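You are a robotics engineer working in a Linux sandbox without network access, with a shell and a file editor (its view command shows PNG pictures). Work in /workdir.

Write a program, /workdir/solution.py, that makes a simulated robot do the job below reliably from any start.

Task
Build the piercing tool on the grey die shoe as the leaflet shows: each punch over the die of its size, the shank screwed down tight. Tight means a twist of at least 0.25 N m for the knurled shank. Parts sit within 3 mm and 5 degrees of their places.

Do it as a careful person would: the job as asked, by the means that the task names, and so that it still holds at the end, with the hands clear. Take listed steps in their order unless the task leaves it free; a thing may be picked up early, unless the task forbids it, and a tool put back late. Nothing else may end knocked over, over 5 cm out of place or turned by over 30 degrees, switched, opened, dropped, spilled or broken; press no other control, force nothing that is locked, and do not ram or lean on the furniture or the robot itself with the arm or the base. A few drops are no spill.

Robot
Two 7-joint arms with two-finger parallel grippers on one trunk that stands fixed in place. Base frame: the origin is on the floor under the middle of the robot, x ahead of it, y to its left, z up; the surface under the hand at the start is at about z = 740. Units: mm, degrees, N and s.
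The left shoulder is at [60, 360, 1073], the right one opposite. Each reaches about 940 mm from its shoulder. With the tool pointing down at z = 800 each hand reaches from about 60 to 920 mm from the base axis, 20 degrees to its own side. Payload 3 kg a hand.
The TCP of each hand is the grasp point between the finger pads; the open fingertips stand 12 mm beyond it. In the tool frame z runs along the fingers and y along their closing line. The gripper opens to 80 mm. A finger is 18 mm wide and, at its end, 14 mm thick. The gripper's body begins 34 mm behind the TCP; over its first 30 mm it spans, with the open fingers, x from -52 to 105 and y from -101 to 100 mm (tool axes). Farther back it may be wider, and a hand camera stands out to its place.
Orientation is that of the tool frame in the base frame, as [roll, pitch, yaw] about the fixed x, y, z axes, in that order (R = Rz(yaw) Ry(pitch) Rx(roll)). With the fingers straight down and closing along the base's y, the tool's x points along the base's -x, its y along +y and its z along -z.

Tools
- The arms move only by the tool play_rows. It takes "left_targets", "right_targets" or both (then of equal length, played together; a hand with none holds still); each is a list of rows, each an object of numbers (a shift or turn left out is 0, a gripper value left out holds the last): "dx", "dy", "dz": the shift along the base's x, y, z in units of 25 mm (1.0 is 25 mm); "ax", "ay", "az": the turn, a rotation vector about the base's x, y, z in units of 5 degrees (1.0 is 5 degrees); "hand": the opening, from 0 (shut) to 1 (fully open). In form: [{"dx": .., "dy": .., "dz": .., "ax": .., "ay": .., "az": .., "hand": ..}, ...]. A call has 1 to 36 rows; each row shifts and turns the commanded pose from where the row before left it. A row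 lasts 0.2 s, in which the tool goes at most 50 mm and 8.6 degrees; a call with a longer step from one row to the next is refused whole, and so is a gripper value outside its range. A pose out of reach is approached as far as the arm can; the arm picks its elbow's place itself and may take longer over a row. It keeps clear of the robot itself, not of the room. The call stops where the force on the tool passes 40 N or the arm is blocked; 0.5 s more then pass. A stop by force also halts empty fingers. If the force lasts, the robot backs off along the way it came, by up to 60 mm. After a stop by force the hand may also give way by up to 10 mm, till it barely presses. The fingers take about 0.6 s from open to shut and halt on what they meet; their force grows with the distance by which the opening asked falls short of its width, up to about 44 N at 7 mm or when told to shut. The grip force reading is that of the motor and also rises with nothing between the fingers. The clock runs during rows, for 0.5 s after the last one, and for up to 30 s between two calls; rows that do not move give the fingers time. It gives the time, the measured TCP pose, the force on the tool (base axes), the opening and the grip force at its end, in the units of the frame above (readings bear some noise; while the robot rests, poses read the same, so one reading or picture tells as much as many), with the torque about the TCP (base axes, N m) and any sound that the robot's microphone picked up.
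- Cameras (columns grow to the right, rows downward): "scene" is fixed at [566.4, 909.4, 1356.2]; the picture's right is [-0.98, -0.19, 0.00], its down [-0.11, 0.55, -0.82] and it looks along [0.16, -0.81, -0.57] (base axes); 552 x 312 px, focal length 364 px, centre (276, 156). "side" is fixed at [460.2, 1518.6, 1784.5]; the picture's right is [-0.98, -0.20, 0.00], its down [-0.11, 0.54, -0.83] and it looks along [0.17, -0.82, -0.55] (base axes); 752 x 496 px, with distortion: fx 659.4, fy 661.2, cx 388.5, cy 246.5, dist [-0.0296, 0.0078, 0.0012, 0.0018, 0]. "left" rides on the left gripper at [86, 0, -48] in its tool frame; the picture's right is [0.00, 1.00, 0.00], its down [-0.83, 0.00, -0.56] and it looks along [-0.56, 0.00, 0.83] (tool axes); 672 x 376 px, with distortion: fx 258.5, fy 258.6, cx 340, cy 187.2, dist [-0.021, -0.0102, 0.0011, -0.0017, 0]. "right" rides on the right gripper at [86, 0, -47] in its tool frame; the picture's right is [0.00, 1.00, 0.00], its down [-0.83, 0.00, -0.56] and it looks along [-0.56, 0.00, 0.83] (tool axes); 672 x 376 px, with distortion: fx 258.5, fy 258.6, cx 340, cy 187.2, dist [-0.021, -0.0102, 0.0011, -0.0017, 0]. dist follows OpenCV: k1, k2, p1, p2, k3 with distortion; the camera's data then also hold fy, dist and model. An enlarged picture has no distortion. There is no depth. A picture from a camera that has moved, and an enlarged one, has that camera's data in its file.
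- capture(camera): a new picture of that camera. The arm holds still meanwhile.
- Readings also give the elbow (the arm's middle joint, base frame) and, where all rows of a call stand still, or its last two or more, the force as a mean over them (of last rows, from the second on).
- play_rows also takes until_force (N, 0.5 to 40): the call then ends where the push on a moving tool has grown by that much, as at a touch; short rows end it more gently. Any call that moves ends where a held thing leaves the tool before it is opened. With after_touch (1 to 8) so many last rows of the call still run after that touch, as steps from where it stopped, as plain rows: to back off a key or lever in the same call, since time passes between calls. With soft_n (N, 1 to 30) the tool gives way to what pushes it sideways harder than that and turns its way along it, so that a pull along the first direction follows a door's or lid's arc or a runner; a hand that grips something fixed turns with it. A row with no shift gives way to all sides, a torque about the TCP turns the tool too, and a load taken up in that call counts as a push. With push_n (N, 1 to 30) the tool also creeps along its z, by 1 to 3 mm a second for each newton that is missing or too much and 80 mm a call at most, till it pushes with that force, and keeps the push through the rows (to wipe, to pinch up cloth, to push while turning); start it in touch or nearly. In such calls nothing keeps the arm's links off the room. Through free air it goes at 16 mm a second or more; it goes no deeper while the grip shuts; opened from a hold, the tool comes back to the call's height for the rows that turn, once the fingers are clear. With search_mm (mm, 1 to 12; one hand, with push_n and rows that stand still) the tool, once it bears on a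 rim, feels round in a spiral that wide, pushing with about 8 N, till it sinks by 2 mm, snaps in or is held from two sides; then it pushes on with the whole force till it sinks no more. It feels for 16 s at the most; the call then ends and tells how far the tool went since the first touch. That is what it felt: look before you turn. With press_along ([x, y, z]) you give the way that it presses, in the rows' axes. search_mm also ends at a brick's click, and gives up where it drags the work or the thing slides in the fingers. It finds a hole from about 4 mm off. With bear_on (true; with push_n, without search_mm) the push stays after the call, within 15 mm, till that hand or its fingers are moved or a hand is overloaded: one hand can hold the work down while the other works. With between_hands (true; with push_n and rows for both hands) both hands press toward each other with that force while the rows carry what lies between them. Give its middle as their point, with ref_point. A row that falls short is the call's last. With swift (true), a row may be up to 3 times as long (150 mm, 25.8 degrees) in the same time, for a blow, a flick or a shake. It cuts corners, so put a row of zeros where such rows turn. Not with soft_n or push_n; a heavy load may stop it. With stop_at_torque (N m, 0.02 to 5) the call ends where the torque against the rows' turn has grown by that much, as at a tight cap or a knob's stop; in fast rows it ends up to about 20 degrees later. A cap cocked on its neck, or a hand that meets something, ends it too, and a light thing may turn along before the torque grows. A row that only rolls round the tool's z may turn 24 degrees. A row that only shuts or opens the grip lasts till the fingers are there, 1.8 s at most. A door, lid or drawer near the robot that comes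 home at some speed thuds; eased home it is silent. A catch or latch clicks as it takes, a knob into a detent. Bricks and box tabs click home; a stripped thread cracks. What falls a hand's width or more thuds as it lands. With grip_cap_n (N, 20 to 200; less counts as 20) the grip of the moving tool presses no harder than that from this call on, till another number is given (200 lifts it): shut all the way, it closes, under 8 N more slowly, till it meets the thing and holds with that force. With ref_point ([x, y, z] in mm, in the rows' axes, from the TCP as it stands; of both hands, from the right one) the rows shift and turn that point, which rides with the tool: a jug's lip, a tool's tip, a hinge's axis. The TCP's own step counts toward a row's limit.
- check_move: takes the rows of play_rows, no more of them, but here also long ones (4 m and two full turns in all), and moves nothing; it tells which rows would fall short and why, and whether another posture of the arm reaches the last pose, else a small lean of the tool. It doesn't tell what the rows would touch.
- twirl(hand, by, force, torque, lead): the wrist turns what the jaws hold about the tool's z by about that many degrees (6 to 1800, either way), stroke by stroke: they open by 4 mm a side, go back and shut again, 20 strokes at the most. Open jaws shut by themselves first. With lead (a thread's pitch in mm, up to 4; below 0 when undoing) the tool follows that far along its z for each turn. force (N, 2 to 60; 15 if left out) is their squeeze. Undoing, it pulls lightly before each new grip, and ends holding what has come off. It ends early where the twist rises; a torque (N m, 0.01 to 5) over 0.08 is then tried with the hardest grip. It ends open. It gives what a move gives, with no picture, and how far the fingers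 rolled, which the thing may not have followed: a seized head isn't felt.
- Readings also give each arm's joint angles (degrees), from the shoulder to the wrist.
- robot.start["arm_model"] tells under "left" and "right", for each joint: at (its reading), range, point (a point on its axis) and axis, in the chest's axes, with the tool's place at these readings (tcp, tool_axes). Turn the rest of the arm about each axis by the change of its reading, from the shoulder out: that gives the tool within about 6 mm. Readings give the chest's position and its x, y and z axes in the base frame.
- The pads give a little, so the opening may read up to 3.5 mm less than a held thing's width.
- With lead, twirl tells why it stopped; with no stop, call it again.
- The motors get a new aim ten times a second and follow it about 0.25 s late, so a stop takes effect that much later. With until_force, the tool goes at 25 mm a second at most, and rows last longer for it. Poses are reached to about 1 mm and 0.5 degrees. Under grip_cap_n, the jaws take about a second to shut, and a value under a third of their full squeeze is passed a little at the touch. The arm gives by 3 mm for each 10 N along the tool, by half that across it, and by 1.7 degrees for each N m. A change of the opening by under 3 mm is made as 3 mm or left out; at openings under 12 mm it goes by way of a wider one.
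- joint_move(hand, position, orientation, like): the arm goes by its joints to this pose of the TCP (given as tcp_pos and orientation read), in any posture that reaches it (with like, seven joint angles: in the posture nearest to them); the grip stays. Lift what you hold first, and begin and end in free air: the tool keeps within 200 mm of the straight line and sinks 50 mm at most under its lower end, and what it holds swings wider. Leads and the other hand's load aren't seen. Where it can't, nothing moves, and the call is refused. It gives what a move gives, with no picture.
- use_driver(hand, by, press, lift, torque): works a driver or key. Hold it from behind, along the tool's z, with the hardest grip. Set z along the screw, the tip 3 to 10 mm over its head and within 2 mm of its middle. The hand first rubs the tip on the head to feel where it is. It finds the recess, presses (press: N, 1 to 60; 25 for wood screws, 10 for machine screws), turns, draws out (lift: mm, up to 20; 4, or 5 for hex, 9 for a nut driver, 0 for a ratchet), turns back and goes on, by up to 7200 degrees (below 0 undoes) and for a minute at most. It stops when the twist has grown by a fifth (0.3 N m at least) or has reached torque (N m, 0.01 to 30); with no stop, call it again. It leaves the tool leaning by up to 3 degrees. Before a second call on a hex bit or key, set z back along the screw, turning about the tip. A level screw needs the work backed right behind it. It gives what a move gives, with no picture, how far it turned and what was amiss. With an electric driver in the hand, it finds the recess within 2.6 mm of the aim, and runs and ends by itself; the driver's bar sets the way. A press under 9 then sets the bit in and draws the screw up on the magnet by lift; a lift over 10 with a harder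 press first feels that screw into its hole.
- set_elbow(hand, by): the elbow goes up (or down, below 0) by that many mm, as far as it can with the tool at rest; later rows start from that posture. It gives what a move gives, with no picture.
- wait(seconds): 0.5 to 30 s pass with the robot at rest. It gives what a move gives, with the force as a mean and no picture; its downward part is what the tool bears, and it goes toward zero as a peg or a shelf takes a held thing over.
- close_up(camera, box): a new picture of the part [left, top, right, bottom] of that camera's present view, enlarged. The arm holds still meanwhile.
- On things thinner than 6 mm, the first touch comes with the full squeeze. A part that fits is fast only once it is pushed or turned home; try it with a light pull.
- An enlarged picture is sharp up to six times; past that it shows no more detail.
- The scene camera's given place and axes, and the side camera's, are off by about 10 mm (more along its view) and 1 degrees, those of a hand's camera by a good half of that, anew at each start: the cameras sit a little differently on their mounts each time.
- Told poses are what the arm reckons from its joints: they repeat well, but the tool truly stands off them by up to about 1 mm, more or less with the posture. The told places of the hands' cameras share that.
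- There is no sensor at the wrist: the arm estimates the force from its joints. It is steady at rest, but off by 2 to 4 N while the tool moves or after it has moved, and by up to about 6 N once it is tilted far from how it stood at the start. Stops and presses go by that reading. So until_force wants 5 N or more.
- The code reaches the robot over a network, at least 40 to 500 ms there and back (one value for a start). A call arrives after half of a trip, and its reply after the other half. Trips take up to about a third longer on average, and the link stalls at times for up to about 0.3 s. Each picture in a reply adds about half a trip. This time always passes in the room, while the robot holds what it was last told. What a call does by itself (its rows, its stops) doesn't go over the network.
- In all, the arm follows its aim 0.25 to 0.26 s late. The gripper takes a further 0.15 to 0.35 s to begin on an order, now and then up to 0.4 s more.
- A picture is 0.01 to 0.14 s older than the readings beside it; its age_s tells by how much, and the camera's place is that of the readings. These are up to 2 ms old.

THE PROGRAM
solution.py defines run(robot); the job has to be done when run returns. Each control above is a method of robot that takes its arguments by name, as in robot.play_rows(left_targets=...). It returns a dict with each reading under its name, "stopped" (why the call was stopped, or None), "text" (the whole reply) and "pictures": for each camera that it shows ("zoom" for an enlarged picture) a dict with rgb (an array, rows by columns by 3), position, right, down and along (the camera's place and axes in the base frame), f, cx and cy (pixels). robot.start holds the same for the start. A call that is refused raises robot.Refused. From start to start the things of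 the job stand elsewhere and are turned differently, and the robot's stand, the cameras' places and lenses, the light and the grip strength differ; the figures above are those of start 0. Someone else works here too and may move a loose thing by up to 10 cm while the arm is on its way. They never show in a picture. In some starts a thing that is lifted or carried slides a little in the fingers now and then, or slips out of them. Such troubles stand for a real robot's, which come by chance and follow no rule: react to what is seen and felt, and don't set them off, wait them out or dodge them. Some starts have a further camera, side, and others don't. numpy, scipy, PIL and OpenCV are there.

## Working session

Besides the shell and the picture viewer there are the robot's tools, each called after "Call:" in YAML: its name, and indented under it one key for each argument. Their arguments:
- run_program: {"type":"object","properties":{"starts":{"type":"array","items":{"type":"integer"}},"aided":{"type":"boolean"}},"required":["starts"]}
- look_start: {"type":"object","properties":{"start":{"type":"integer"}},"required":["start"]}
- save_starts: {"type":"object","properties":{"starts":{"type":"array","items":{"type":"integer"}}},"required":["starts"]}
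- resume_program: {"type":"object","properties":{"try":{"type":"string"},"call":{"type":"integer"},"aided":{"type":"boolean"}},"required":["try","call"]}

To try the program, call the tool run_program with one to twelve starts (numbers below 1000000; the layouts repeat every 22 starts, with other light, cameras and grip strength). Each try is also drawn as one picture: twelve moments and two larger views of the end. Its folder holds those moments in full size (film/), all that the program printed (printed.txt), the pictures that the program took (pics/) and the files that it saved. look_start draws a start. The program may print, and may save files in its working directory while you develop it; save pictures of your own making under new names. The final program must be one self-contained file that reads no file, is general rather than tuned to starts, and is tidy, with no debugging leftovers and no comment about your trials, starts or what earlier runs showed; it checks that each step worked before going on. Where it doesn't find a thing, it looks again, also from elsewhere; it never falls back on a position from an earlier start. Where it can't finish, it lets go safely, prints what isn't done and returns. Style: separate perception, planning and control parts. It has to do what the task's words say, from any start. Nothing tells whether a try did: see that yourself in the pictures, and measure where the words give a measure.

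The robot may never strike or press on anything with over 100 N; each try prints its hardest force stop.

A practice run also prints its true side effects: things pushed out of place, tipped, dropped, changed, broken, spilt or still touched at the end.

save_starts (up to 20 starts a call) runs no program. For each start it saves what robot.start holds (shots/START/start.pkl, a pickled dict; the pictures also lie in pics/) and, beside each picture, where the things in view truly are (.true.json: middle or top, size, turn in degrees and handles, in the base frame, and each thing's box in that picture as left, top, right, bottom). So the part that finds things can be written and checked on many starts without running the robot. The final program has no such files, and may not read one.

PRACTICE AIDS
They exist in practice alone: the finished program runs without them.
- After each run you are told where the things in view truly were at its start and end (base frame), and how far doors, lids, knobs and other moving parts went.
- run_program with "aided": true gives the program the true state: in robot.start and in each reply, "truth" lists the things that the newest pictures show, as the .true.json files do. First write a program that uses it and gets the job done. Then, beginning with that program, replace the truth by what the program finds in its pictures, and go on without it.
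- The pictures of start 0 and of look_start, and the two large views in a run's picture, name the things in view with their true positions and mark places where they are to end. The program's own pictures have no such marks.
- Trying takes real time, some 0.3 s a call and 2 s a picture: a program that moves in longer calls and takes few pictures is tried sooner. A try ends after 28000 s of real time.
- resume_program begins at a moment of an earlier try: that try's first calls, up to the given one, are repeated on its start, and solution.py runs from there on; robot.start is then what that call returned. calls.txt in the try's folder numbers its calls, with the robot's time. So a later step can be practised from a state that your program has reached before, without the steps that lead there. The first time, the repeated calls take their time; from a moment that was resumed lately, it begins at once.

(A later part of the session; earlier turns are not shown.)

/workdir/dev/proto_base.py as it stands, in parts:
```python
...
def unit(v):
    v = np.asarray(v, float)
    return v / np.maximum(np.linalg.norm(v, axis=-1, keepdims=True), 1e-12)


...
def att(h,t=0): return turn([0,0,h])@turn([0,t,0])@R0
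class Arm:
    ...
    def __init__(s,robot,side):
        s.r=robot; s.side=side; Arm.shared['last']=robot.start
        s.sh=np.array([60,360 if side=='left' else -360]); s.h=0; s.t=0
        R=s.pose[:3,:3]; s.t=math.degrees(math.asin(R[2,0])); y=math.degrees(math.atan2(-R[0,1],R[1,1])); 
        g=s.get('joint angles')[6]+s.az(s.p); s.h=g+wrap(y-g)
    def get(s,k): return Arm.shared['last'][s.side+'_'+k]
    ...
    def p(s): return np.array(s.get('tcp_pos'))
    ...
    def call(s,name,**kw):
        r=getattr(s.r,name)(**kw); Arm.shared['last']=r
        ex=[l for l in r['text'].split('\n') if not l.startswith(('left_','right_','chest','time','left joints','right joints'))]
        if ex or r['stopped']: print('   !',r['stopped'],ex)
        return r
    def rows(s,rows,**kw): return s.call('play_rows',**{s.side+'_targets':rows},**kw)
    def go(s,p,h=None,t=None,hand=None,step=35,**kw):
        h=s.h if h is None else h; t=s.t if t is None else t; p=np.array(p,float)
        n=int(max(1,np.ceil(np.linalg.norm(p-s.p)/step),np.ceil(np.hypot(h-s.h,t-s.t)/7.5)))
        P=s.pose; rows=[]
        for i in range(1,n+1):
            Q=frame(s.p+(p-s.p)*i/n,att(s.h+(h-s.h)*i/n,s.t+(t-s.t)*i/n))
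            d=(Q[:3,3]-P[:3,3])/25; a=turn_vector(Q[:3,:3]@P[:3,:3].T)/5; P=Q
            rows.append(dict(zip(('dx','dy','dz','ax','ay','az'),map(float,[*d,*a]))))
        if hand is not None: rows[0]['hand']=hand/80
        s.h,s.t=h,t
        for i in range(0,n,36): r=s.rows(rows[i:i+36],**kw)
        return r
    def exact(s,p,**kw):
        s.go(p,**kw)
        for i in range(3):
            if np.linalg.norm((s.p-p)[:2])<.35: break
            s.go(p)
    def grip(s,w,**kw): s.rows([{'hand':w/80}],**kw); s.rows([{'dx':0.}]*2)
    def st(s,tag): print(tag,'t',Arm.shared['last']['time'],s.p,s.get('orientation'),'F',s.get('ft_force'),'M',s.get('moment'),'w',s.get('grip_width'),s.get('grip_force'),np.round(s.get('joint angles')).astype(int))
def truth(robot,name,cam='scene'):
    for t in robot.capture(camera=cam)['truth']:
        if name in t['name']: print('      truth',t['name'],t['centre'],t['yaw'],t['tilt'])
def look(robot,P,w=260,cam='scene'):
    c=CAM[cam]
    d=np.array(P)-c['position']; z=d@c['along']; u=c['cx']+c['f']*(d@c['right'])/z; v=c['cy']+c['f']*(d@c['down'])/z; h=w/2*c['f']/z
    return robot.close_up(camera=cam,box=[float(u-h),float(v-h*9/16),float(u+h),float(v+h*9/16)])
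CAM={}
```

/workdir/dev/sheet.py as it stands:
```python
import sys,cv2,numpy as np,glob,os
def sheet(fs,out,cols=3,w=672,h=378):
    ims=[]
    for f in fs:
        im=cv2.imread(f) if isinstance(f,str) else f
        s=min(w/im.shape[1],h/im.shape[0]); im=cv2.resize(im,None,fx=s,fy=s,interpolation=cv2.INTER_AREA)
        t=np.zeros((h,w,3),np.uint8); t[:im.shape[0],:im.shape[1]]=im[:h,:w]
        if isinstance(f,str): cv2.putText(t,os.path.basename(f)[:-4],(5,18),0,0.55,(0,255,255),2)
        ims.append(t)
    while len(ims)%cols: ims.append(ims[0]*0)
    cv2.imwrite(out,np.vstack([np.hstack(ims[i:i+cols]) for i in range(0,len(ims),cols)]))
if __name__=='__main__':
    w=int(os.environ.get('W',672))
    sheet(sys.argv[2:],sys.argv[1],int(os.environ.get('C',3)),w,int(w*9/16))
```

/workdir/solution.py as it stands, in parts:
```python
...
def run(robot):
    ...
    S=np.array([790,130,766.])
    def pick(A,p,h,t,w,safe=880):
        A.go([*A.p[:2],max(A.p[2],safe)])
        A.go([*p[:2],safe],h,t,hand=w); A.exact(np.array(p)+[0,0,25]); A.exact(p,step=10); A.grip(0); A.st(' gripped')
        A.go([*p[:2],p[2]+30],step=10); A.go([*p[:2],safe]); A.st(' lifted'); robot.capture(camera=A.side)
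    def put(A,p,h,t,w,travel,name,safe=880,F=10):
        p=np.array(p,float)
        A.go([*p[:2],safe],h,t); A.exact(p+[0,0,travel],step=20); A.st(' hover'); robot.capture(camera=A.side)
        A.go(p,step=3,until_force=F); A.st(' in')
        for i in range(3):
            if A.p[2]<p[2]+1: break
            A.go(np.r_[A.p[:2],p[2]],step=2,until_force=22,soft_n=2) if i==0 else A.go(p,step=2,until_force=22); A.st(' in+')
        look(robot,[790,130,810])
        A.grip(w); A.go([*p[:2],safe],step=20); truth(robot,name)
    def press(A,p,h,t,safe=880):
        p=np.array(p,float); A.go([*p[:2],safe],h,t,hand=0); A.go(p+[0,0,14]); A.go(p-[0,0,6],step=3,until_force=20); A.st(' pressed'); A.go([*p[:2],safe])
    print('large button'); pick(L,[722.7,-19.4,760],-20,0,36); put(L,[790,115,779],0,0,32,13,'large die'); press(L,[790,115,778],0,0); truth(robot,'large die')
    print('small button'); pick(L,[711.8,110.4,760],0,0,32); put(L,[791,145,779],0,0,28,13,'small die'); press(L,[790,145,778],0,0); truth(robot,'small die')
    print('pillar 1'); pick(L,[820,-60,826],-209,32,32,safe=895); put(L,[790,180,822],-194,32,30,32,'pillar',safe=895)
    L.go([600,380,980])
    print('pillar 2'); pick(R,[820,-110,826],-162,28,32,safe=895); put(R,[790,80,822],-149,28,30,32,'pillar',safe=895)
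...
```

Call:
run_program:
  starts: [0]
  aided: true

```text
start 0: the program crashed; ended at 23 s after 17 calls; force stops 0; side effects: pt die1 is still touched; picture: runs/006_start0/film.png
truly, at the start (base frame, mm): stripper plate middle [631.0, 409.0, 747.0], turned -70.0 degrees; top plate middle [730.0, 269.0, 748.0], turned -89.0 degrees; guide pillar middle [820.0, -60.0, 790.0], turned -90.0 degrees; small die button middle [712.0, 110.0, 748.0], turned -68.0 degrees; blue die spring middle [838.0, 308.0, 756.0], turned -67.0 degrees; small punch middle [820.0, -160.0, 777.0], turned -90.0 degrees; guide pillar middle [820.0, -110.0, 790.0], turned -90.0 degrees; large die button middle [723.0, -19.0, 748.0], turned -93.0 degrees; blue die spring middle [853.0, 361.0, 756.0], turned -76.0 degrees; large punch middle [820.0, -210.0, 777.0], turned -90.0 degrees; knurled shank middle [700.0, -180.0, 772.0], turned -90.0 degrees
truly, at the end (base frame, mm): stripper plate middle [631.0, 409.0, 747.0], turned -70.0 degrees; top plate middle [730.0, 269.0, 748.0], turned -89.0 degrees; guide pillar middle [820.0, -60.0, 790.0], turned -90.0 degrees; small die button middle [712.0, 110.0, 748.0], turned -68.0 degrees; blue die spring middle [838.0, 308.0, 756.0], turned -67.0 degrees; small punch middle [820.0, -160.0, 777.0], turned -90.0 degrees; guide pillar middle [820.0, -110.0, 790.0], turned -90.0 degrees; large die button middle [790.0, 115.0, 772.0], turned -74.0 degrees; blue die spring middle [853.0, 361.0, 756.0], turned -76.0 degrees; large punch middle [820.0, -210.0, 777.0], turned -90.0 degrees; knurled shank middle [700.0, -180.0, 772.0], turned -90.0 degrees; leaflet middle [1082.0, 238.0, 873.0], turned -103.0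 degrees
[{'name': 'stripper plate', 'centre': [631.0, 409.0, 747.0], 'size': [136.0, 44.0, 14.0], 'yaw': -70.0, 'tilt': 0, 'foot_top_z': [740.0, 754.0]}]
large button
 gripped t 13.9 [722.4 -19.2 759.6] [179.8, 0.4, 160.1] F [-1.2, 0.9, -0.5] M [-0.14, -0.32, 0.02] w 20.7 44.0 [ 24  64   9  64 -10  52  14]
 lifted t 16.6 [723.2 -18.7 880.5] [-179.9, -0.1, 160.1] F [0.3, 1.1, -1.0] M [-0.13, -0.08, -0.16] w 20.7 43.7 [23 52 10 67 -9 61 14]
 hover t 20.7 [789.9 115.  791.2] [-179.7, 0.2, -179.9] F [-1.9, -0.3, -1.3] M [-0.11, -0.45, 0.06] w 20.7 43.7 [16 62  4 62 -5 55 20]
 in t 22.7 [789.8 115.2 783.9] [179.9, -0.4, -179.9] F [-5.4, 0.8, 5.9] M [0.06, -0.2, 0.05] w 20.7 43.5 [16 64  4 61 -5 56 21]
Traceback (most recent call last):
  File "solution.py", line 288, in run
    print('large button'); pick(L,[722.7,-19.4,760],-20,0,36); put(L,[790,115,779],0,0,32,13,'large die'); press(L,[790,115,778],0,0); truth(robot,'large die')
                                                               ~~~^^^^^^^^^^^^^^^^^^^^^^^^^^^^^^^^^^^^^^^
  File "solution.py", line 284, in put
    A.go(p,step=3,until_force=F); A.st(' in'); look(robot,[790,130,810])
                                               ~~~~^^^^^^^^^^^^^^^^^^^^^
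  File "solution.py", line 268, in look
    c=robot.start0[cam] if hasattr(robot,'start0') else CAM[cam]
      ~~~~~~~~~~~~^^^^^
TypeError: 'function' object is not subscriptable
```

```bash
cd /workdir; sed -i "s/c=robot.start0\[cam\] if hasattr(robot,'start0') else CAM\[cam\]/c=CAM[cam]/" dev/proto_base.py solution.py; python3 - <<'EOF'
s=open('solution.py').read()
s=s.replace("""A.go(p,step=3,until_force=F); A.st(' in'); look""","""A.go(p,step=3,until_force=F); A.st(' in')
        for i in range(3):
            if A.p[2]<p[2]+1: break
            A.go(np.r_[A.p[:2],p[2]],step=2,until_force=22,soft_n=2) if i==0 else A.go(p,step=2,until_force=22); A.st(' in+')
        look""")
open('solution.py','w').write(s)
EOF
```

```text
(no output)
```

Call:
run_program:
  starts: [0]
  aided: true

```text
start 0: the program crashed; ended at 78 s after 65 calls; force stops 1, the hardest at 40 N; side effects: none; picture: runs/007_start0/film.png
truly, at the start (base frame, mm): stripper plate middle [631.0, 409.0, 747.0], turned -70.0 degrees; top plate middle [730.0, 269.0, 748.0], turned -89.0 degrees; guide pillar middle [820.0, -60.0, 790.0], turned -90.0 degrees; small die button middle [712.0, 110.0, 748.0], turned -68.0 degrees; blue die spring middle [838.0, 308.0, 756.0], turned -67.0 degrees; small punch middle [820.0, -160.0, 777.0], turned -90.0 degrees; guide pillar middle [820.0, -110.0, 790.0], turned -90.0 degrees; large die button middle [723.0, -19.0, 748.0], turned -93.0 degrees; blue die spring middle [853.0, 361.0, 756.0], turned -76.0 degrees; large punch middle [820.0, -210.0, 777.0], turned -90.0 degrees; knurled shank middle [700.0, -180.0, 772.0], turned -90.0 degrees
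truly, at the end (base frame, mm): stripper plate middle [631.0, 409.0, 747.0], turned -70.0 degrees; top plate middle [730.0, 269.0, 748.0], turned -89.0 degrees; guide pillar middle [820.0, -60.0, 790.0], turned -90.0 degrees; small die button middle [788.0, 145.0, 770.0], turned -73.0 degrees; blue die spring middle [838.0, 308.0, 756.0], turned -67.0 degrees; small punch middle [820.0, -160.0, 777.0], turned -90.0 degrees; guide pillar middle [820.0, -110.0, 790.0], turned -90.0 degrees; large die button middle [790.0, 115.0, 767.0], turned -74.0 degrees; blue die spring middle [853.0, 361.0, 756.0], turned -76.0 degrees; large punch middle [820.0, -210.0, 777.0], turned -90.0 degrees; knurled shank middle [700.0, -180.0, 772.0], turned -90.0 degrees; leaflet middle [1082.0, 238.0, 873.0], turned -103.0 degrees
 N', 'stopped in row 3 (left hand): the force on the tool passed its limit at 40 N (the readings are from after the stop); the commanded pose is now the measured one']
   ! stopped in row 7 (left hand): the force on the tool changed by as much as was asked; the commanded pose now lies on the row's line, as far along as the tool got ['stops so far: 1, the hardest at 40 N', "stopped in row 7 (left hand): the force on the tool changed by as much as was asked; the commanded pose now lies on the row's line, as far along as the tool got"]
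 pressed t 73.1 [793.1 145.2 792.7] [179.8, 0.4, -179.8] F [-1.5, 0.3, 1.2] M [-0.21, -0.39, 0.01] w 0.0 0.1 [14 60  3 66 -4 54 18]
   ! None ['stops so far: 1, the hardest at 40 N']
      truth small die button [788.0, 145.0, 770.0] -73.0 28
pillar 1
   ! None ['stops so far: 1, the hardest at 40 N']
   ! None ['left hand out of reach, approached as far as the arm can: row 8 (row 8: the arm is stretched; short by 8.0 mm and 7.0 degrees)', 'stops so far: 1, the hardest at 40 N']
Traceback (most recent call last):
  File "solution.py", line 294, in run
    print('pillar 1'); pick(L,[820,-60,826],-209,32,32,safe=895); put(L,[790,180,822],-194,32,30,32,'pillar',safe=895)
                       ~~~~^^^^^^^^^^^^^^^^^^^^^^^^^^^^^^^^^^^^^
  File "solution.py", line 279, in pick
    A.go([*p[:2],safe],h,t,hand=w); A.exact(np.array(p)+[0,0,25]); A.exact(p,step=10); A.grip(0); A.st(' gripped')
                                    ~~~~~~~^^^^^^^^^^^^^^^^^^^^^^
  File "solution.py", line 258, in exact
    s.go(p,**kw)
    ~~~~^^^^^^^^
  File "solution.py", line 255, in go
    for i in range(0,n,36): r=s.rows(rows[i:i+36],**kw)
                              ~~~~~~^^^^^^^^^^^^^^^^^^^
  File "solution.py", line 244, in rows
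    def rows(s,rows,**kw): return s.call('play_rows',**{s.side+'_targets':rows},**kw)
                                  ~~~~~~^^^^^^^^^^^^^^^^^^^^^^^^^^^^^^^^^^^^^^^^^^^^^
  File "solution.py", line 240, in call
    r=getattr(s.r,name)(**kw); Arm.shared['last']=r
Refused: row 1 steps farther than a row can; nothing moved
```

```bash
cd /workdir; grep -v "None \['stops so far" runs/007_start0/printed.txt | cut -c1-260 | head -40; cat runs/007_start0/calls.txt | tr '\n' ';' | sed 's/play_rows/r/g'; ls runs/007_start0/pics | grep png | tr '\n' ' '; W=600 python3 dev/sheet.py v/a.png $(ls runs/007_start0/pics/*{left,zoom}.png | grep -v 000_ | sort)
```

```text
[{'name': 'stripper plate', 'centre': [631.0, 409.0, 747.0], 'size': [136.0, 44.0, 14.0], 'yaw': -70.0, 'tilt': 0, 'foot_top_z': [740.0, 754.0]}]
large button
 gripped t 13.9 [722.4 -19.2 759.6] [179.8, 0.4, 160.1] F [-1.2, 0.9, -0.5] M [-0.14, -0.32, 0.02] w 20.7 44.0 [ 24  64   9  64 -10  52  14]
 lifted t 16.6 [723.2 -18.7 880.5] [-179.9, -0.1, 160.1] F [0.3, 1.1, -1.0] M [-0.13, -0.08, -0.16] w 20.7 43.7 [23 52 10 67 -9 61 14]
 hover t 20.7 [789.9 115.  791.2] [-179.7, 0.2, -179.9] F [-1.9, -0.3, -1.3] M [-0.11, -0.45, 0.06] w 20.7 43.7 [16 62  4 62 -5 55 20]
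 in t 22.7 [789.8 115.2 783.9] [179.9, -0.4, -179.9] F [-5.4, 0.8, 5.9] M [0.06, -0.2, 0.05] w 20.7 43.5 [16 64  4 61 -5 56 21]
 in+ t 23.9 [789.7 114.9 782.3] [179.7, 0.2, 179.6] F [-8.4, 2.1, 12.0] M [0.02, -0.07, 0.13] w 20.7 43.9 [16 64  4 61 -5 55 20]
 in+ t 25.0 [789.9 115.1 781.7] [-179.6, 0.1, -179.9] F [-12.0, 3.4, 17.0] M [0.03, 0.01, 0.15] w 20.7 44.0 [16 64  5 61 -5 55 20]
 in+ t 26.1 [790.5 114.9 780. ] [179.9, 0.1, -179.9] F [-12.0, 3.4, 17.2] M [0.07, -0.06, 0.06] w 20.7 44.1 [16 64  4 61 -5 55 21]
      truth large die button [791.0, 115.0, 768.0] -74.0 5
   ! stopped in row 7 (left hand): the force on the tool changed by as much as was asked; the commanded pose now lies on the row's line, as far along as the tool got ["stopped in row 7 (left hand): the force on the tool changed by as much as was asked; the com
 pressed t 35.9 [789.9 114.5 787.4] [179.8, -0.3, -179.9] F [-2.0, 1.4, 1.0] M [-0.16, -0.01, 0.05] w 0.0 34.3 [16 63  4 61 -4 56 21]
      truth large die button [790.0, 115.0, 768.0] -74.0 0
small button
 gripped t 47.4 [711.7 110.8 759.8] [-179.7, 0.1, -179.8] F [-0.6, 0.1, 0.1] M [-0.18, -0.38, 0.01] w 16.6 43.9 [17 51  4 88 -5 40 24]
 lifted t 50.1 [711.9 110.1 880.5] [-180.0, -0.2, 179.8] F [0.8, 0.3, -0.9] M [0.06, -0.01, -0.18] w 16.6 43.7 [17 39  5 91 -4 51 23]
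 hover t 56.2 [791.3 145.  792.2] [-180.0, 0.2, -179.7] F [-0.7, 0.1, -1.3] M [-0.15, -0.26, -0.12] w 16.6 43.9 [14 60  3 66 -4 54 18]
   ! stopped in row 5 (left hand): the force on the tool changed by as much as was asked; the commanded pose now lies on the row's line, as far along as the tool got ["stopped in row 5 (left hand): the force on the tool changed by as much as was asked; the com
 in t 58.3 [792.  145.  787.2] [-179.6, 0.4, 179.8] F [-0.6, -0.2, -0.3] M [-0.06, -0.22, -0.11] w 16.6 43.7 [14 61  4 66 -4 53 18]
 in+ t 59.9 [792.3 144.4 786.8] [-179.9, 0.0, -179.8] F [-3.6, 1.3, 12.2] M [-0.39, -0.13, -0.23] w 16.6 44.3 [14 61  3 65 -4 54 18]
 in+ t 61.4 [792.9 145.2 785.6] [-179.8, 0.1, 179.7] F [-4.3, 2.2, 21.8] M [-0.27, -0.16, -0.18] w 16.6 44.2 [14 62  3 65 -4 54 18]
 in+ t 62.9 [792.8 145.2 785.5] [-179.9, 0.4, -179.9] F [-4.0, 2.8, 31.5] M [-0.48, -0.19, -0.23] w 16.6 43.9 [14 61  3 65 -4 53 18]
      truth small die button [788.0, 145.0, 770.0] -74.0 46
   ! stopped in row 3 (left hand): the force on the tool passed its limit at 40 N (the readings are from after the stop); the commanded pose is now the measured one ['stops so far: 1, the hardest at 40 N', 'stopped in row 3 (left hand): the force on the tool p
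   ! stopped in row 7 (left hand): the force on the tool changed by as much as was asked; the commanded pose now lies on the row's line, as far along as the tool got ['stops so far: 1, the hardest at 40 N', "stopped in row 7 (left hand): the force on the tool 
 pressed t 73.1 [793.1 145.2 792.7] [179.8, 0.4, -179.8] F [-1.5, 0.3, 1.2] M [-0.21, -0.39, 0.01] w 0.0 0.1 [14 60  3 66 -4 54 18]
      truth small die button [788.0, 145.0, 770.0] -73.0 28
pillar 1
   ! None ['left hand out of reach, approached as far as the arm can: row 8 (row 8: the arm is stretched; short by 8.0 mm and 7.0 degrees)', 'stops so far: 1, the hardest at 40 N']
Traceback (most recent call last):
  File "solution.py", line 294, in run
    print('pillar 1'); pick(L,[820,-60,826],-209,32,32,safe=895); put(L,[790,180,822],-194,32,30,32,'pillar',safe=895)
                       ~~~~^^^^^^^^^^^^^^^^^^^^^^^^^^^^^^^^^^^^^
  File "solution.py", line 279, in pick
    A.go([*p[:2],safe],h,t,hand=w); A.exact(np.array(p)+[0,0,25]); A.exact(p,step=10); A.grip(0); A.st(' gripped')
                                    ~~~~~~~^^^^^^^^^^^^^^^^^^^^^^
1 2.2 s r;2 3.1 s r;3 6.4 s r;4 7.7 s r;5 8.5 s r;6 9.4 s r;7 10.3 s r;8 11.6 s r;9 12.8 s r;10 13.9 s r;11 15.4 s r;12 16.6 s r;13 16.8 s capture;14 18.9 s r;15 20.7 s r;16 20.9 s capture;17 22.7 s r;18 23.9 s r;19 25.0 s r;20 26.1 s r;21 26.2 s close_up;22 28.0 s r;23 29.1 s r;24 30.9 s r;25 31.1 s capture;26 32.6 s r;27 33.8 s r;28 35.9 s r;29 37.2 s r;30 37.3 s capture;31 38.4 s r;32 39.7 s r;33 40.9 s r;34 41.8 s r;35 42.7 s r;36 43.5 s r;37 44.8 s r;38 46.3 s r;39 47.4 s r;40 48.8 s r;41 50.1 s r;42 50.3 s capture;43 51.9 s r;44 53.5 s r;45 54.4 s r;46 55.3 s r;47 56.2 s r;48 56.3 s capture;49 58.3 s r;50 59.9 s r;51 61.4 s r;52 62.9 s r;53 63.1 s close_up;54 65.2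 s r;55 66.3 s r;56 67.9 s r;57 68.1 s capture;58 69.5 s r;59 71.1 s r;60 73.1 s r;61 74.4 s r;62 74.5 s capture;63 75.5 s r;64 78.1 s r;000_left.png 000_right.png 000_scene.png 000_side.png 016_left.png 019_left.png 025_zoom.png 030_scene.png 036_scene.png 050_left.png 057_left.png 063_zoom.png 068_scene.png 074_scene.png 
```

View /workdir/v/a.png

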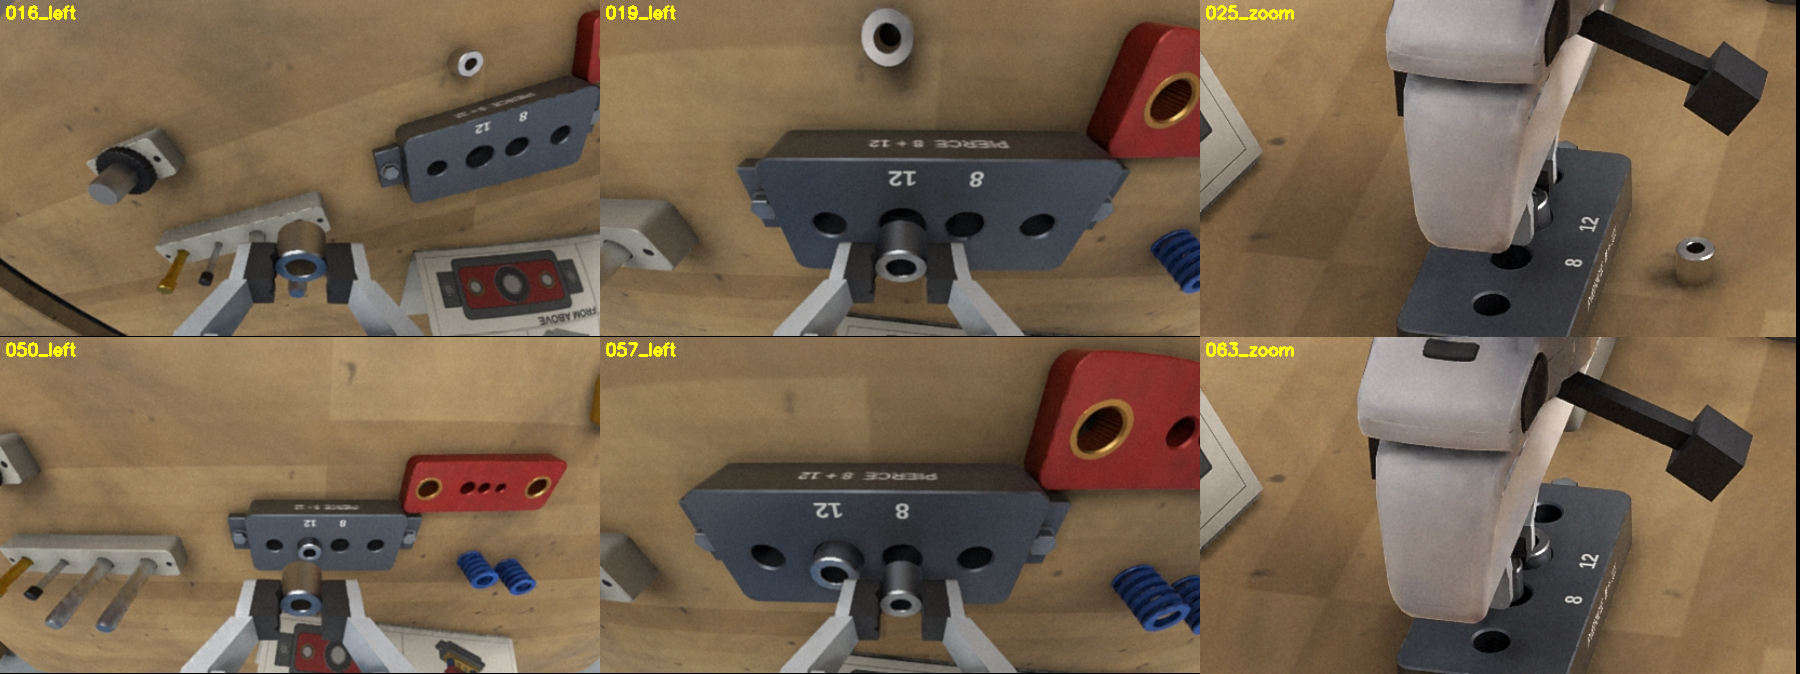

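```bash
cd /workdir; python3 - <<'EOF'
s=open('dev/proto_base.py').read()
s=s.replace("'left joints','right joints'))]\n        if ex or r['stopped']: print('   !',r['stopped'],ex)","'left joints','right joints','stops so far'))]\n        if ex: print('   !',[e[:230] for e in ex])")
s=s.replace("h=s.h if h is None else h; t=s.t if t is None else t; p=np.array(p,float)\n","h=s.h if h is None else h; t=s.t if t is None else t; p=np.array(p,float); s.sync()\n")
s=s.replace("""s.h=0; s.t=0
        R=s.pose""","""s.sync()
    def sync(s):
        R=s.pose""")
s=s.replace("        s.h,s.t=h,t\n        for i in range(0,n,36): r=s.rows(rows[i:i+36],**kw)\n","        for i in range(0,n,36): r=s.rows(rows[i:i+36],**kw)\n        s.h,s.t=h,t\n")
open('dev/proto_base.py','w').write(s)
EOF
cat dev/proto_base.py > solution.py; cat >> solution.py <<'EOF'
def run(robot):
    L=Arm(robot,'left'); L.h=0; L.t=0
    L.go([789.5,115,850],hand=0); r=robot.close_up(camera='left',box=[240,130,440,242])
    L.go([789.5,115,795]); L.exact(np.array([789.5,115,791])); L.st('hover')
    for z in range(789,770,-1):
        L.rows([{'dz':-1/25},{'dz':0.},{'dz':0.}]); L.st('p')
        if L.get('ft_force')[2]>33: break
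    L.go([789.5,115,850]); truth(robot,'large die'); r=robot.close_up(camera='left',box=[240,130,440,242])
EOF
```

```text
(no output)
```

Call:
resume_program:
  try: "007_start0"
  call: 24
  aided: true

```text
start 0: the program ran to its end; ended at 63 s after 29 calls; force stops 0; side effects: none; picture: runs/008_start0/film.png
truly, at the start (base frame, mm): stripper plate middle [631.0, 409.0, 747.0], turned -70.0 degrees; top plate middle [730.0, 269.0, 748.0], turned -89.0 degrees; guide pillar middle [820.0, -60.0, 790.0], turned -90.0 degrees; small die button middle [712.0, 110.0, 748.0], turned -68.0 degrees; blue die spring middle [838.0, 308.0, 756.0], turned -67.0 degrees; small punch middle [820.0, -160.0, 777.0], turned -90.0 degrees; guide pillar middle [820.0, -110.0, 790.0], turned -90.0 degrees; large die button middle [723.0, -19.0, 748.0], turned -93.0 degrees; blue die spring middle [853.0, 361.0, 756.0], turned -76.0 degrees; large punch middle [820.0, -210.0, 777.0], turned -90.0 degrees; knurled shank middle [700.0, -180.0, 772.0], turned -90.0 degrees
truly, at the end (base frame, mm): stripper plate middle [631.0, 409.0, 747.0], turned -70.0 degrees; top plate middle [730.0, 269.0, 748.0], turned -89.0 degrees; guide pillar middle [820.0, -60.0, 790.0], turned -90.0 degrees; small die button middle [712.0, 110.0, 748.0], turned -68.0 degrees; blue die spring middle [838.0, 308.0, 756.0], turned -67.0 degrees; small punch middle [820.0, -160.0, 777.0], turned -90.0 degrees; guide pillar middle [820.0, -110.0, 790.0], turned -90.0 degrees; large die button middle [790.0, 115.0, 765.0], turned -74.0 degrees; blue die spring middle [853.0, 361.0, 756.0], turned -76.0 degrees; large punch middle [820.0, -210.0, 777.0], turned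 -90.0 degrees; knurled shank middle [700.0, -180.0, 772.0], turned -90.0 degrees; leaflet middle [1082.0, 238.0, 873.0], turned -103.0 degrees
.0 34.0 [16 63  4 62 -4 56 20]
p t 38.6 [789.7 114.4 790.4] [180.0, -0.1, 179.8] F [-0.8, 0.7, -0.5] M [-0.16, -0.14, 0.01] w 0.0 33.9 [16 63  4 62 -4 56 20]
p t 39.9 [789.2 114.4 790. ] [180.0, -0.1, 179.8] F [-0.9, 1.2, -0.3] M [-0.18, -0.11, -0.02] w 0.0 34.0 [16 63  4 62 -4 56 20]
p t 41.1 [789.4 114.6 788.9] [180.0, -0.1, 179.8] F [-1.1, 1.0, 0.5] M [-0.17, -0.15, -0.05] w 0.0 34.1 [16 63  4 62 -4 56 20]
p t 42.4 [789.4 114.6 788.9] [180.0, -0.1, 179.8] F [-1.2, 1.2, 2.5] M [-0.18, -0.13, -0.05] w 0.0 33.8 [16 63  4 62 -4 56 20]
p t 43.7 [789.4 114.6 788.9] [180.0, -0.2, 179.8] F [-2.1, 1.6, 4.3] M [-0.19, -0.12, -0.05] w 0.0 33.9 [16 63  4 62 -4 56 20]
p t 44.9 [789.4 114.6 788.9] [180.0, -0.2, 179.8] F [-2.9, 1.8, 6.0] M [-0.18, -0.08, -0.06] w 0.0 33.8 [16 63  4 62 -4 56 20]
p t 46.2 [789.4 114.6 788.9] [180.0, -0.2, 179.8] F [-3.8, 2.1, 7.8] M [-0.17, -0.05, -0.04] w 0.0 33.5 [16 63  4 62 -4 56 20]
p t 47.5 [789.3 114.6 788.7] [180.0, -0.2, 179.8] F [-4.8, 2.3, 9.3] M [-0.15, -0.05, -0.06] w 0.0 33.5 [16 63  4 61 -4 56 20]
p t 48.8 [789.1 114.5 788.3] [179.9, -0.2, 179.8] F [-6.1, 2.6, 10.7] M [-0.09, 0.03, -0.01] w 0.0 33.9 [16 63  4 62 -4 56 20]
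p t 50.0 [789.1 114.5 788.3] [180.0, -0.2, 179.8] F [-6.5, 3.0, 13.0] M [-0.08, 0.05, -0.04] w 0.0 34.6 [16 63  4 62 -4 56 20]
p t 51.3 [788.4 114.5 787.4] [179.9, -0.3, 179.8] F [-8.3, 3.5, 13.9] M [-0.04, 0.13, -0.02] w 0.0 34.4 [16 63  4 62 -4 56 20]
p t 52.6 [788.4 114.5 787.3] [179.9, -0.3, 179.8] F [-10.5, 3.6, 15.9] M [-0.02, 0.17, -0.02] w 0.0 33.9 [16 63  4 61 -4 56 20]
p t 53.9 [788.4 114.5 787.3] [179.9, -0.3, 179.8] F [-11.6, 4.1, 17.6] M [-0.01, 0.16, 0.0] w 0.0 33.7 [16 63  4 61 -4 56 20]
p t 55.1 [788.3 114.5 787.2] [179.9, -0.3, 179.8] F [-12.7, 4.5, 19.3] M [-0.01, 0.16, -0.01] w 0.0 34.3 [16 63  4 61 -4 56 20]
p t 56.4 [788.3 114.5 787.1] [179.9, -0.2, 179.8] F [-13.9, 4.8, 20.9] M [0.0, 0.16, -0.01] w 0.0 33.9 [16 63  4 61 -4 56 20]
p t 57.7 [788.3 114.4 787. ] [179.9, -0.2, 179.8] F [-13.8, 4.9, 20.8] M [0.0, 0.16, 0.0] w 0.0 33.9 [16 63  4 61 -4 56 20]
p t 59.0 [788.3 114.4 786.9] [179.9, -0.2, 179.8] F [-15.1, 5.2, 22.6] M [0.01, 0.15, -0.03] w 0.0 34.2 [16 63  4 61 -4 56 20]
p t 60.2 [788.3 114.6 786.1] [179.9, -0.2, 179.8] F [-15.7, 5.4, 23.3] M [0.04, 0.13, 0.05] w 0.0 33.6 [16 63  4 61 -4 56 20]
p t 61.5 [788.5 114.6 784.8] [179.9, -0.2, 179.8] F [-16.0, 5.5, 24.0] M [-0.01, 0.09, 0.04] w 0.0 33.2 [16 63  4 61 -4 56 20]
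      truth large die button [790.0, 115.0, 765.0] -74.0 0
```

```bash
cd /workdir; cat dev/proto_base.py > solution.py; cat >> solution.py <<'EOF'
def run(robot):
    L=Arm(robot,'left'); L.h=0; L.t=0
    Z=[{'dz':0.}]
    def hover(p): L.go([*L.p[:2],800]); L.go([*p[:2],800],0,0,hand=0); L.exact(np.array(p)); L.st('hover')
    P=[770,150,780.5]
    for kw in (dict(push_n=25),dict(push_n=25,soft_n=2),dict(push_n=25,press_along=[-.45,.13,-1])):
        hover(P); print(kw)
        for i in range(2): L.rows(Z*12,**kw); L.st(' p')
        L.rows(Z*3); L.st(' after')
    hover(P)
    L.rows([{'dz':-8/25}]+Z*3); L.st('z')
    for k in ('dx','dy'):
        L.rows([{k:-1/25}]+Z*3); L.st(k); L.rows([{k:-1/25}]+Z*3); L.st(k)
    hover([789.5,115,791])
    for f in (6,10,14,18,22,26,30):
        L.rows(Z*10,push_n=f,soft_n=2); L.st(f' p{f}')
    L.go([789.5,115,850]); truth(robot,'large die')
EOF
```

```text
(no output)
```

Call:
resume_program:
  try: "007_start0"
  call: 24
  aided: true

```text
start 0: the program ran to its end; ended at 103 s after 47 calls; force stops 0; side effects: none; picture: runs/009_start0/film.png
truly, at the start (base frame, mm): stripper plate middle [631.0, 409.0, 747.0], turned -70.0 degrees; top plate middle [730.0, 269.0, 748.0], turned -89.0 degrees; guide pillar middle [820.0, -60.0, 790.0], turned -90.0 degrees; small die button middle [712.0, 110.0, 748.0], turned -68.0 degrees; blue die spring middle [838.0, 308.0, 756.0], turned -67.0 degrees; small punch middle [820.0, -160.0, 777.0], turned -90.0 degrees; guide pillar middle [820.0, -110.0, 790.0], turned -90.0 degrees; large die button middle [723.0, -19.0, 748.0], turned -93.0 degrees; blue die spring middle [853.0, 361.0, 756.0], turned -76.0 degrees; large punch middle [820.0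, -210.0, 777.0], turned -90.0 degrees; knurled shank middle [700.0, -180.0, 772.0], turned -90.0 degrees
truly, at the end (base frame, mm): stripper plate middle [631.0, 409.0, 747.0], turned -70.0 degrees; top plate middle [730.0, 269.0, 748.0], turned -89.0 degrees; guide pillar middle [820.0, -60.0, 790.0], turned -90.0 degrees; small die button middle [712.0, 110.0, 748.0], turned -68.0 degrees; blue die spring middle [838.0, 308.0, 756.0], turned -67.0 degrees; guide pillar middle [820.0, -110.0, 790.0], turned -90.0 degrees; large die button middle [790.0, 115.0, 758.0], turned -74.0 degrees; blue die spring middle [853.0, 361.0, 756.0], turned -76.0 degrees; large punch middle [820.0, -210.0, 777.0], turned -90.0 degrees; knurled shank middle [700.0, -180.0, 772.0], turned -90.0 degrees; leaflet middle [1082.0, 238.0, 873.0], turned -103.0 degrees
9] M [-0.05, -0.31, -0.08] w 0.0 33.5 [14 57  4 74 -4 49 18]
hover t 57.9 [769.6 150.4 780. ] [-180.0, 0.0, 179.9] F [0.2, -0.8, -0.1] M [-0.08, -0.1, -0.15] w 0.0 33.8 [14 57  4 75 -4 49 18]
{'push_n': 25, 'press_along': [-0.45, 0.13, -1]}
 p t 61.0 [768.7 150.8 778.1] [180.0, 1.0, 179.9] F [8.9, -2.2, 23.8] M [0.07, -0.04, -0.18] w 0.0 33.8 [14 56  4 76 -4 47 19]
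 p t 64.0 [768.7 150.8 778.1] [180.0, 1.0, 179.9] F [8.9, -2.3, 23.8] M [0.08, -0.04, -0.17] w 0.0 33.7 [14 56  4 76 -4 47 19]
 after t 65.3 [768.7 150.8 778.1] [180.0, 1.0, 179.9] F [8.9, -2.3, 23.7] M [0.07, -0.05, -0.15] w 0.0 34.4 [14 56  4 76 -4 47 19]
hover t 70.8 [770.2 150.1 781. ] [-180.0, 0.1, 179.9] F [-0.7, 0.4, -0.4] M [-0.19, -0.14, -0.16] w 0.0 34.1 [14 57  4 75 -4 49 18]
z t 72.3 [770.7 149.9 777.7] [-180.0, 0.0, -179.8] F [-5.4, 1.8, 9.1] M [-0.08, -0.07, -0.02] w 0.0 34.1 [14 57  4 74 -4 49 19]
dx t 73.8 [770.7 149.9 777.7] [-180.0, 0.0, -179.8] F [-2.3, 1.8, 8.2] M [-0.08, -0.05, -0.03] w 0.0 34.0 [14 57  4 74 -4 49 19]
dx t 75.2 [770.7 149.9 777.7] [-180.0, 0.1, -179.8] F [0.4, 1.7, 7.1] M [-0.08, -0.08, -0.02] w 0.0 34.0 [14 57  4 74 -4 49 19]
dy t 76.7 [770.7 149.9 777.7] [180.0, 0.2, -179.8] F [2.3, 3.3, 6.8] M [-0.07, -0.1, -0.06] w 0.0 33.6 [14 57  4 74 -4 48 19]
dy t 78.2 [770.7 149.9 777.7] [180.0, 0.1, -179.8] F [1.3, 5.1, 7.2] M [-0.09, -0.07, -0.08] w 0.0 33.6 [14 57  4 74 -4 49 19]
hover t 82.9 [789.7 114.9 791.4] [-179.9, -0.1, 179.7] F [0.2, 0.3, -0.2] M [-0.15, -0.16, -0.19] w 0.0 33.7 [16 62  4 62 -4 56 20]
 p6 t 85.5 [789.9 114.8 788.7] [-179.9, 0.1, 179.7] F [-0.6, 1.2, 6.8] M [-0.13, -0.17, -0.25] w 0.0 34.7 [16 63  4 62 -4 56 20]
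 p10 t 88.2 [789.6 114.8 788.2] [-179.8, 0.1, 179.7] F [-0.9, -0.2, 9.6] M [-0.14, -0.1, -0.24] w 0.0 33.9 [16 63  4 62 -4 55 20]
 p14 t 90.9 [788.9 114.7 787.1] [-179.8, 0.3, 179.7] F [-0.4, 0.4, 14.1] M [-0.12, -0.21, -0.21] w 0.0 34.3 [16 62  4 63 -4 55 20]
 p18 t 93.6 [788.7 114.7 787. ] [-179.7, 0.6, 179.7] F [0.7, -0.6, 15.9] M [-0.13, -0.28, -0.2] w 0.0 34.3 [16 62  4 63 -4 54 20]
 p22 t 96.2 [788.7 115.1 777.7] [-179.9, 0.2, -179.9] F [0.3, 0.0, 18.8] M [-0.1, -0.06, -0.14] w 0.0 34.2 [16 64  4 62 -4 54 20]
 p26 t 98.9 [788.7 115.  777.7] [-180.0, 0.0, 179.8] F [-0.8, -0.2, 26.1] M [-0.12, -0.08, -0.09] w 0.0 34.0 [16 64  4 61 -4 55 20]
 p30 t 101.6 [788.7 115.  777.7] [-180.0, 0.0, 179.8] F [-0.3, 0.5, 30.7] M [-0.1, -0.02, -0.09] w 0.0 34.4 [16 64  4 61 -4 55 20]
      truth large die button [790.0, 115.0, 758.0] -74.0 0
```

```bash
cd /workdir; cat $(ls -d runs/*|tail -1)/printed.txt | cut -c1-250 | head -24
```

```text
hover t 35.0 [770.1 149.9 780.7] [179.8, 0.0, -179.9] F [-0.6, 0.6, -0.9] M [-0.02, -0.08, 0.02] w 0.0 33.9 [14 57  4 74 -4 49 19]
{'push_n': 25}
 p t 38.0 [770.3 150.  777.7] [180.0, 0.0, -179.9] F [-14.1, 5.3, 24.9] M [0.0, 0.28, 0.05] w 0.0 34.3 [14 57  4 74 -4 49 19]
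 p t 41.1 [770.3 150.  777.7] [180.0, 0.0, -179.9] F [-14.0, 5.3, 25.0] M [0.01, 0.28, 0.05] w 0.0 33.9 [14 57  4 74 -4 49 19]
 after t 42.4 [770.3 150.  777.7] [180.0, 0.0, -179.9] F [-14.2, 5.4, 24.9] M [-0.01, 0.28, 0.03] w 0.0 34.1 [14 57  4 74 -4 49 19]
hover t 45.0 [770.3 149.9 781.2] [-179.7, 0.3, 179.6] F [-0.5, 0.1, -0.7] M [-0.1, -0.37, -0.02] w 0.0 33.8 [13 56  4 75 -4 48 18]
{'push_n': 25, 'soft_n': 2}
 p t 48.0 [769.5 149.9 777.6] [-180.0, 0.0, 179.4] F [-2.2, 0.0, 24.9] M [-0.04, -0.22, -0.01] w 0.0 34.1 [14 57  4 74 -4 49 18]
 p t 51.1 [769.5 149.9 777.6] [-180.0, 0.0, 179.4] F [-0.5, 0.1, 25.9] M [-0.07, -0.31, -0.1] w 0.0 34.0 [14 57  4 74 -4 49 18]
 after t 52.4 [769.5 149.9 777.6] [-180.0, 0.0, 179.4] F [-0.3, 0.0, 25.9] M [-0.05, -0.31, -0.08] w 0.0 33.5 [14 57  4 74 -4 49 18]
hover t 57.9 [769.6 150.4 780. ] [-180.0, 0.0, 179.9] F [0.2, -0.8, -0.1] M [-0.08, -0.1, -0.15] w 0.0 33.8 [14 57  4 75 -4 49 18]
{'push_n': 25, 'press_along': [-0.45, 0.13, -1]}
 p t 61.0 [768.7 150.8 778.1] [180.0, 1.0, 179.9] F [8.9, -2.2, 23.8] M [0.07, -0.04, -0.18] w 0.0 33.8 [14 56  4 76 -4 47 19]
 p t 64.0 [768.7 150.8 778.1] [180.0, 1.0, 179.9] F [8.9, -2.3, 23.8] M [0.08, -0.04, -0.17] w 0.0 33.7 [14 56  4 76 -4 47 19]
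 after t 65.3 [768.7 150.8 778.1] [180.0, 1.0, 179.9] F [8.9, -2.3, 23.7] M [0.07, -0.05, -0.15] w 0.0 34.4 [14 56  4 76 -4 47 19]
hover t 70.8 [770.2 150.1 781. ] [-180.0, 0.1, 179.9] F [-0.7, 0.4, -0.4] M [-0.19, -0.14, -0.16] w 0.0 34.1 [14 57  4 75 -4 49 18]
z t 72.3 [770.7 149.9 777.7] [-180.0, 0.0, -179.8] F [-5.4, 1.8, 9.1] M [-0.08, -0.07, -0.02] w 0.0 34.1 [14 57  4 74 -4 49 19]
dx t 73.8 [770.7 149.9 777.7] [-180.0, 0.0, -179.8] F [-2.3, 1.8, 8.2] M [-0.08, -0.05, -0.03] w 0.0 34.0 [14 57  4 74 -4 49 19]
dx t 75.2 [770.7 149.9 777.7] [-180.0, 0.1, -179.8] F [0.4, 1.7, 7.1] M [-0.08, -0.08, -0.02] w 0.0 34.0 [14 57  4 74 -4 49 19]
dy t 76.7 [770.7 149.9 777.7] [180.0, 0.2, -179.8] F [2.3, 3.3, 6.8] M [-0.07, -0.1, -0.06] w 0.0 33.6 [14 57  4 74 -4 48 19]
dy t 78.2 [770.7 149.9 777.7] [180.0, 0.1, -179.8] F [1.3, 5.1, 7.2] M [-0.09, -0.07, -0.08] w 0.0 33.6 [14 57  4 74 -4 49 19]
hover t 82.9 [789.7 114.9 791.4] [-179.9, -0.1, 179.7] F [0.2, 0.3, -0.2] M [-0.15, -0.16, -0.19] w 0.0 33.7 [16 62  4 62 -4 56 20]
 p6 t 85.5 [789.9 114.8 788.7] [-179.9, 0.1, 179.7] F [-0.6, 1.2, 6.8] M [-0.13, -0.17, -0.25] w 0.0 34.7 [16 63  4 62 -4 56 20]
 p10 t 88.2 [789.6 114.8 788.2] [-179.8, 0.1, 179.7] F [-0.9, -0.2, 9.6] M [-0.14, -0.1, -0.24] w 0.0 33.9 [16 63  4 62 -4 55 20]
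```

```bash
cd /workdir
python3 - <<'EOF'
s=open('dev/proto_base.py').read()
s=s.replace("""            d=(Q[:3,3]-P[:3,3])/25;""","""            while i<n and s.margin(Q)<10: Q[:2,3]+=unit(s.sh-Q[:2,3])
            d=(Q[:3,3]-P[:3,3])/25;""")
s=s.replace("    def exact(s","""    def margin(s,Q):
        z=Q[:3,2]; d=np.r_[s.sh,1073]-(Q[:3,3]-207*z); a=d@z
        return 719.3-np.hypot(a,np.linalg.norm(d-a*z)-88)
    def push(s,f,n=8,**kw):
        s.rows([{'dz':0.}]*n,push_n=f,press_along=[0,0,-1],**({'soft_n':2} if not kw else kw)); s.st(f'  push{f}{kw}')
    def exact(s""")
s+='''
def pick(A,p,h,t,w,safe=880):
    A.go([*A.p[:2],max(A.p[2],safe)])
    A.go([*p[:2],safe],h,t,hand=w); A.exact(np.array(p)+[0,0,25]); A.exact(p,step=10); A.grip(0); A.st(' gripped')
    A.go([*p[:2],p[2]+30],step=6); A.st(' out'); A.go([*p[:2],safe]); A.st(' lifted'); robot_.capture(camera=A.side)
def put(A,p,h,t,w,travel,name,safe=880,F=22):
    p=np.array(p,float)
    A.go([*p[:2],safe],h,t); A.go(p+[0,0,travel+8],step=20); A.exact(p+[0,0,travel+3]); A.st(' hover'); robot_.capture(camera=A.side)
    A.push(5,6)
    if A.p[2]>p[2]+travel-2.5: A.push(8,4,search_mm=3)
    for f in (5,10,16,F):
        if A.p[2]>p[2]+1: A.push(f,int(6+(A.p[2]-p[2])/3))
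    A.push(1,6); look(robot_,[790,130,810])
    A.grip(w); A.st(' open'); A.go([*A.p[:2],safe],step=20); truth(robot_,name)
def press(A,p,h,t,safe=880):
    p=np.array(p,float); A.go([*p[:2],safe],h,t,hand=0); A.exact(p+[0,0,14])
    for f in (10,20,30): A.push(f,10)
    A.push(1,6); A.go([*p[:2],safe])
'''
open('dev/proto_base.py','w').write(s)
EOF
cat dev/proto_base.py > solution.py; cat >> solution.py <<'EOF'
def run(robot):
    global robot_; robot_=robot
    CAM.update(robot.start['pictures'])
    L=Arm(robot,'left'); R=Arm(robot,'right')
    R.go([500,-380,1000])
    print('large button'); pick(L,[722.7,-19.4,760],-20,0,36); put(L,[789.3,115,778],0,0,32,8,'large die'); press(L,[790,115,778],0,0); truth(robot,'large die')
    print('small button'); pick(L,[711.8,110.4,760],0,0,32); put(L,[789.3,145,778],0,0,28,8,'small die'); press(L,[790,145,778],0,0); truth(robot,'small die')
    print('pillar 1'); pick(L,[820,-60,826],-209,32,32,safe=895); put(L,[790,180,824],-194,32,30,24,'pillar',safe=895)
    L.go([600,380,980])
    print('pillar 2'); pick(R,[820,-110,826],-162,28,32,safe=895); put(R,[790,80,824],-149,28,30,24,'pillar',safe=895)
    R.go([550,-300,980])
    print('stripper'); y=-69.6; u=np.array([math.cos(math.radians(y)),math.sin(math.radians(y)),0])
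    pick(L,np.array([630.5,409,758])-13*u,y,0,62,safe=880); put(L,[790,143,784],-90,0,58,73,'stripper',safe=880,F=16)
    print('spring 1'); pick(L,[838.2,308,768],0,0,44,safe=890); put(L,[790,80,808],0,0,42,59,'spring',safe=890,F=16)
    print('spring 2'); pick(L,[853,361,768],0,0,44,safe=890); put(L,[790,180,808],0,0,42,59,'spring',safe=890,F=16)
    print('top'); pick(L,[729.5,269.4,756],-88.8,0,68,safe=890); put(L,[790,130,828],-90,0,66,27,'top plate',safe=890,F=16)
    L.go([600,380,980])
    print('large punch'); pick(R,[820,-210,811],-169,38,30,safe=925); put(R,[790,115,843],-147,38,28,52,'large punch',safe=925,F=16)
    print('small punch'); pick(R,[820,-160,811],-165,42,28,safe=925); put(R,[790,145,843],-145,42,24,52,'small punch',safe=925,F=16)
    R.go([500,-400,1000])
    print('shank'); pick(L,[700,-180,790],-220,24,40,safe=900)
    L.go([790,130,900],-197,24); L.exact(np.array([790,130,876.])); robot.capture(camera='left'); L.push(5); look(robot,[790,130,840]); truth(robot,'shank')
EOF
```

```text
(no output)
```

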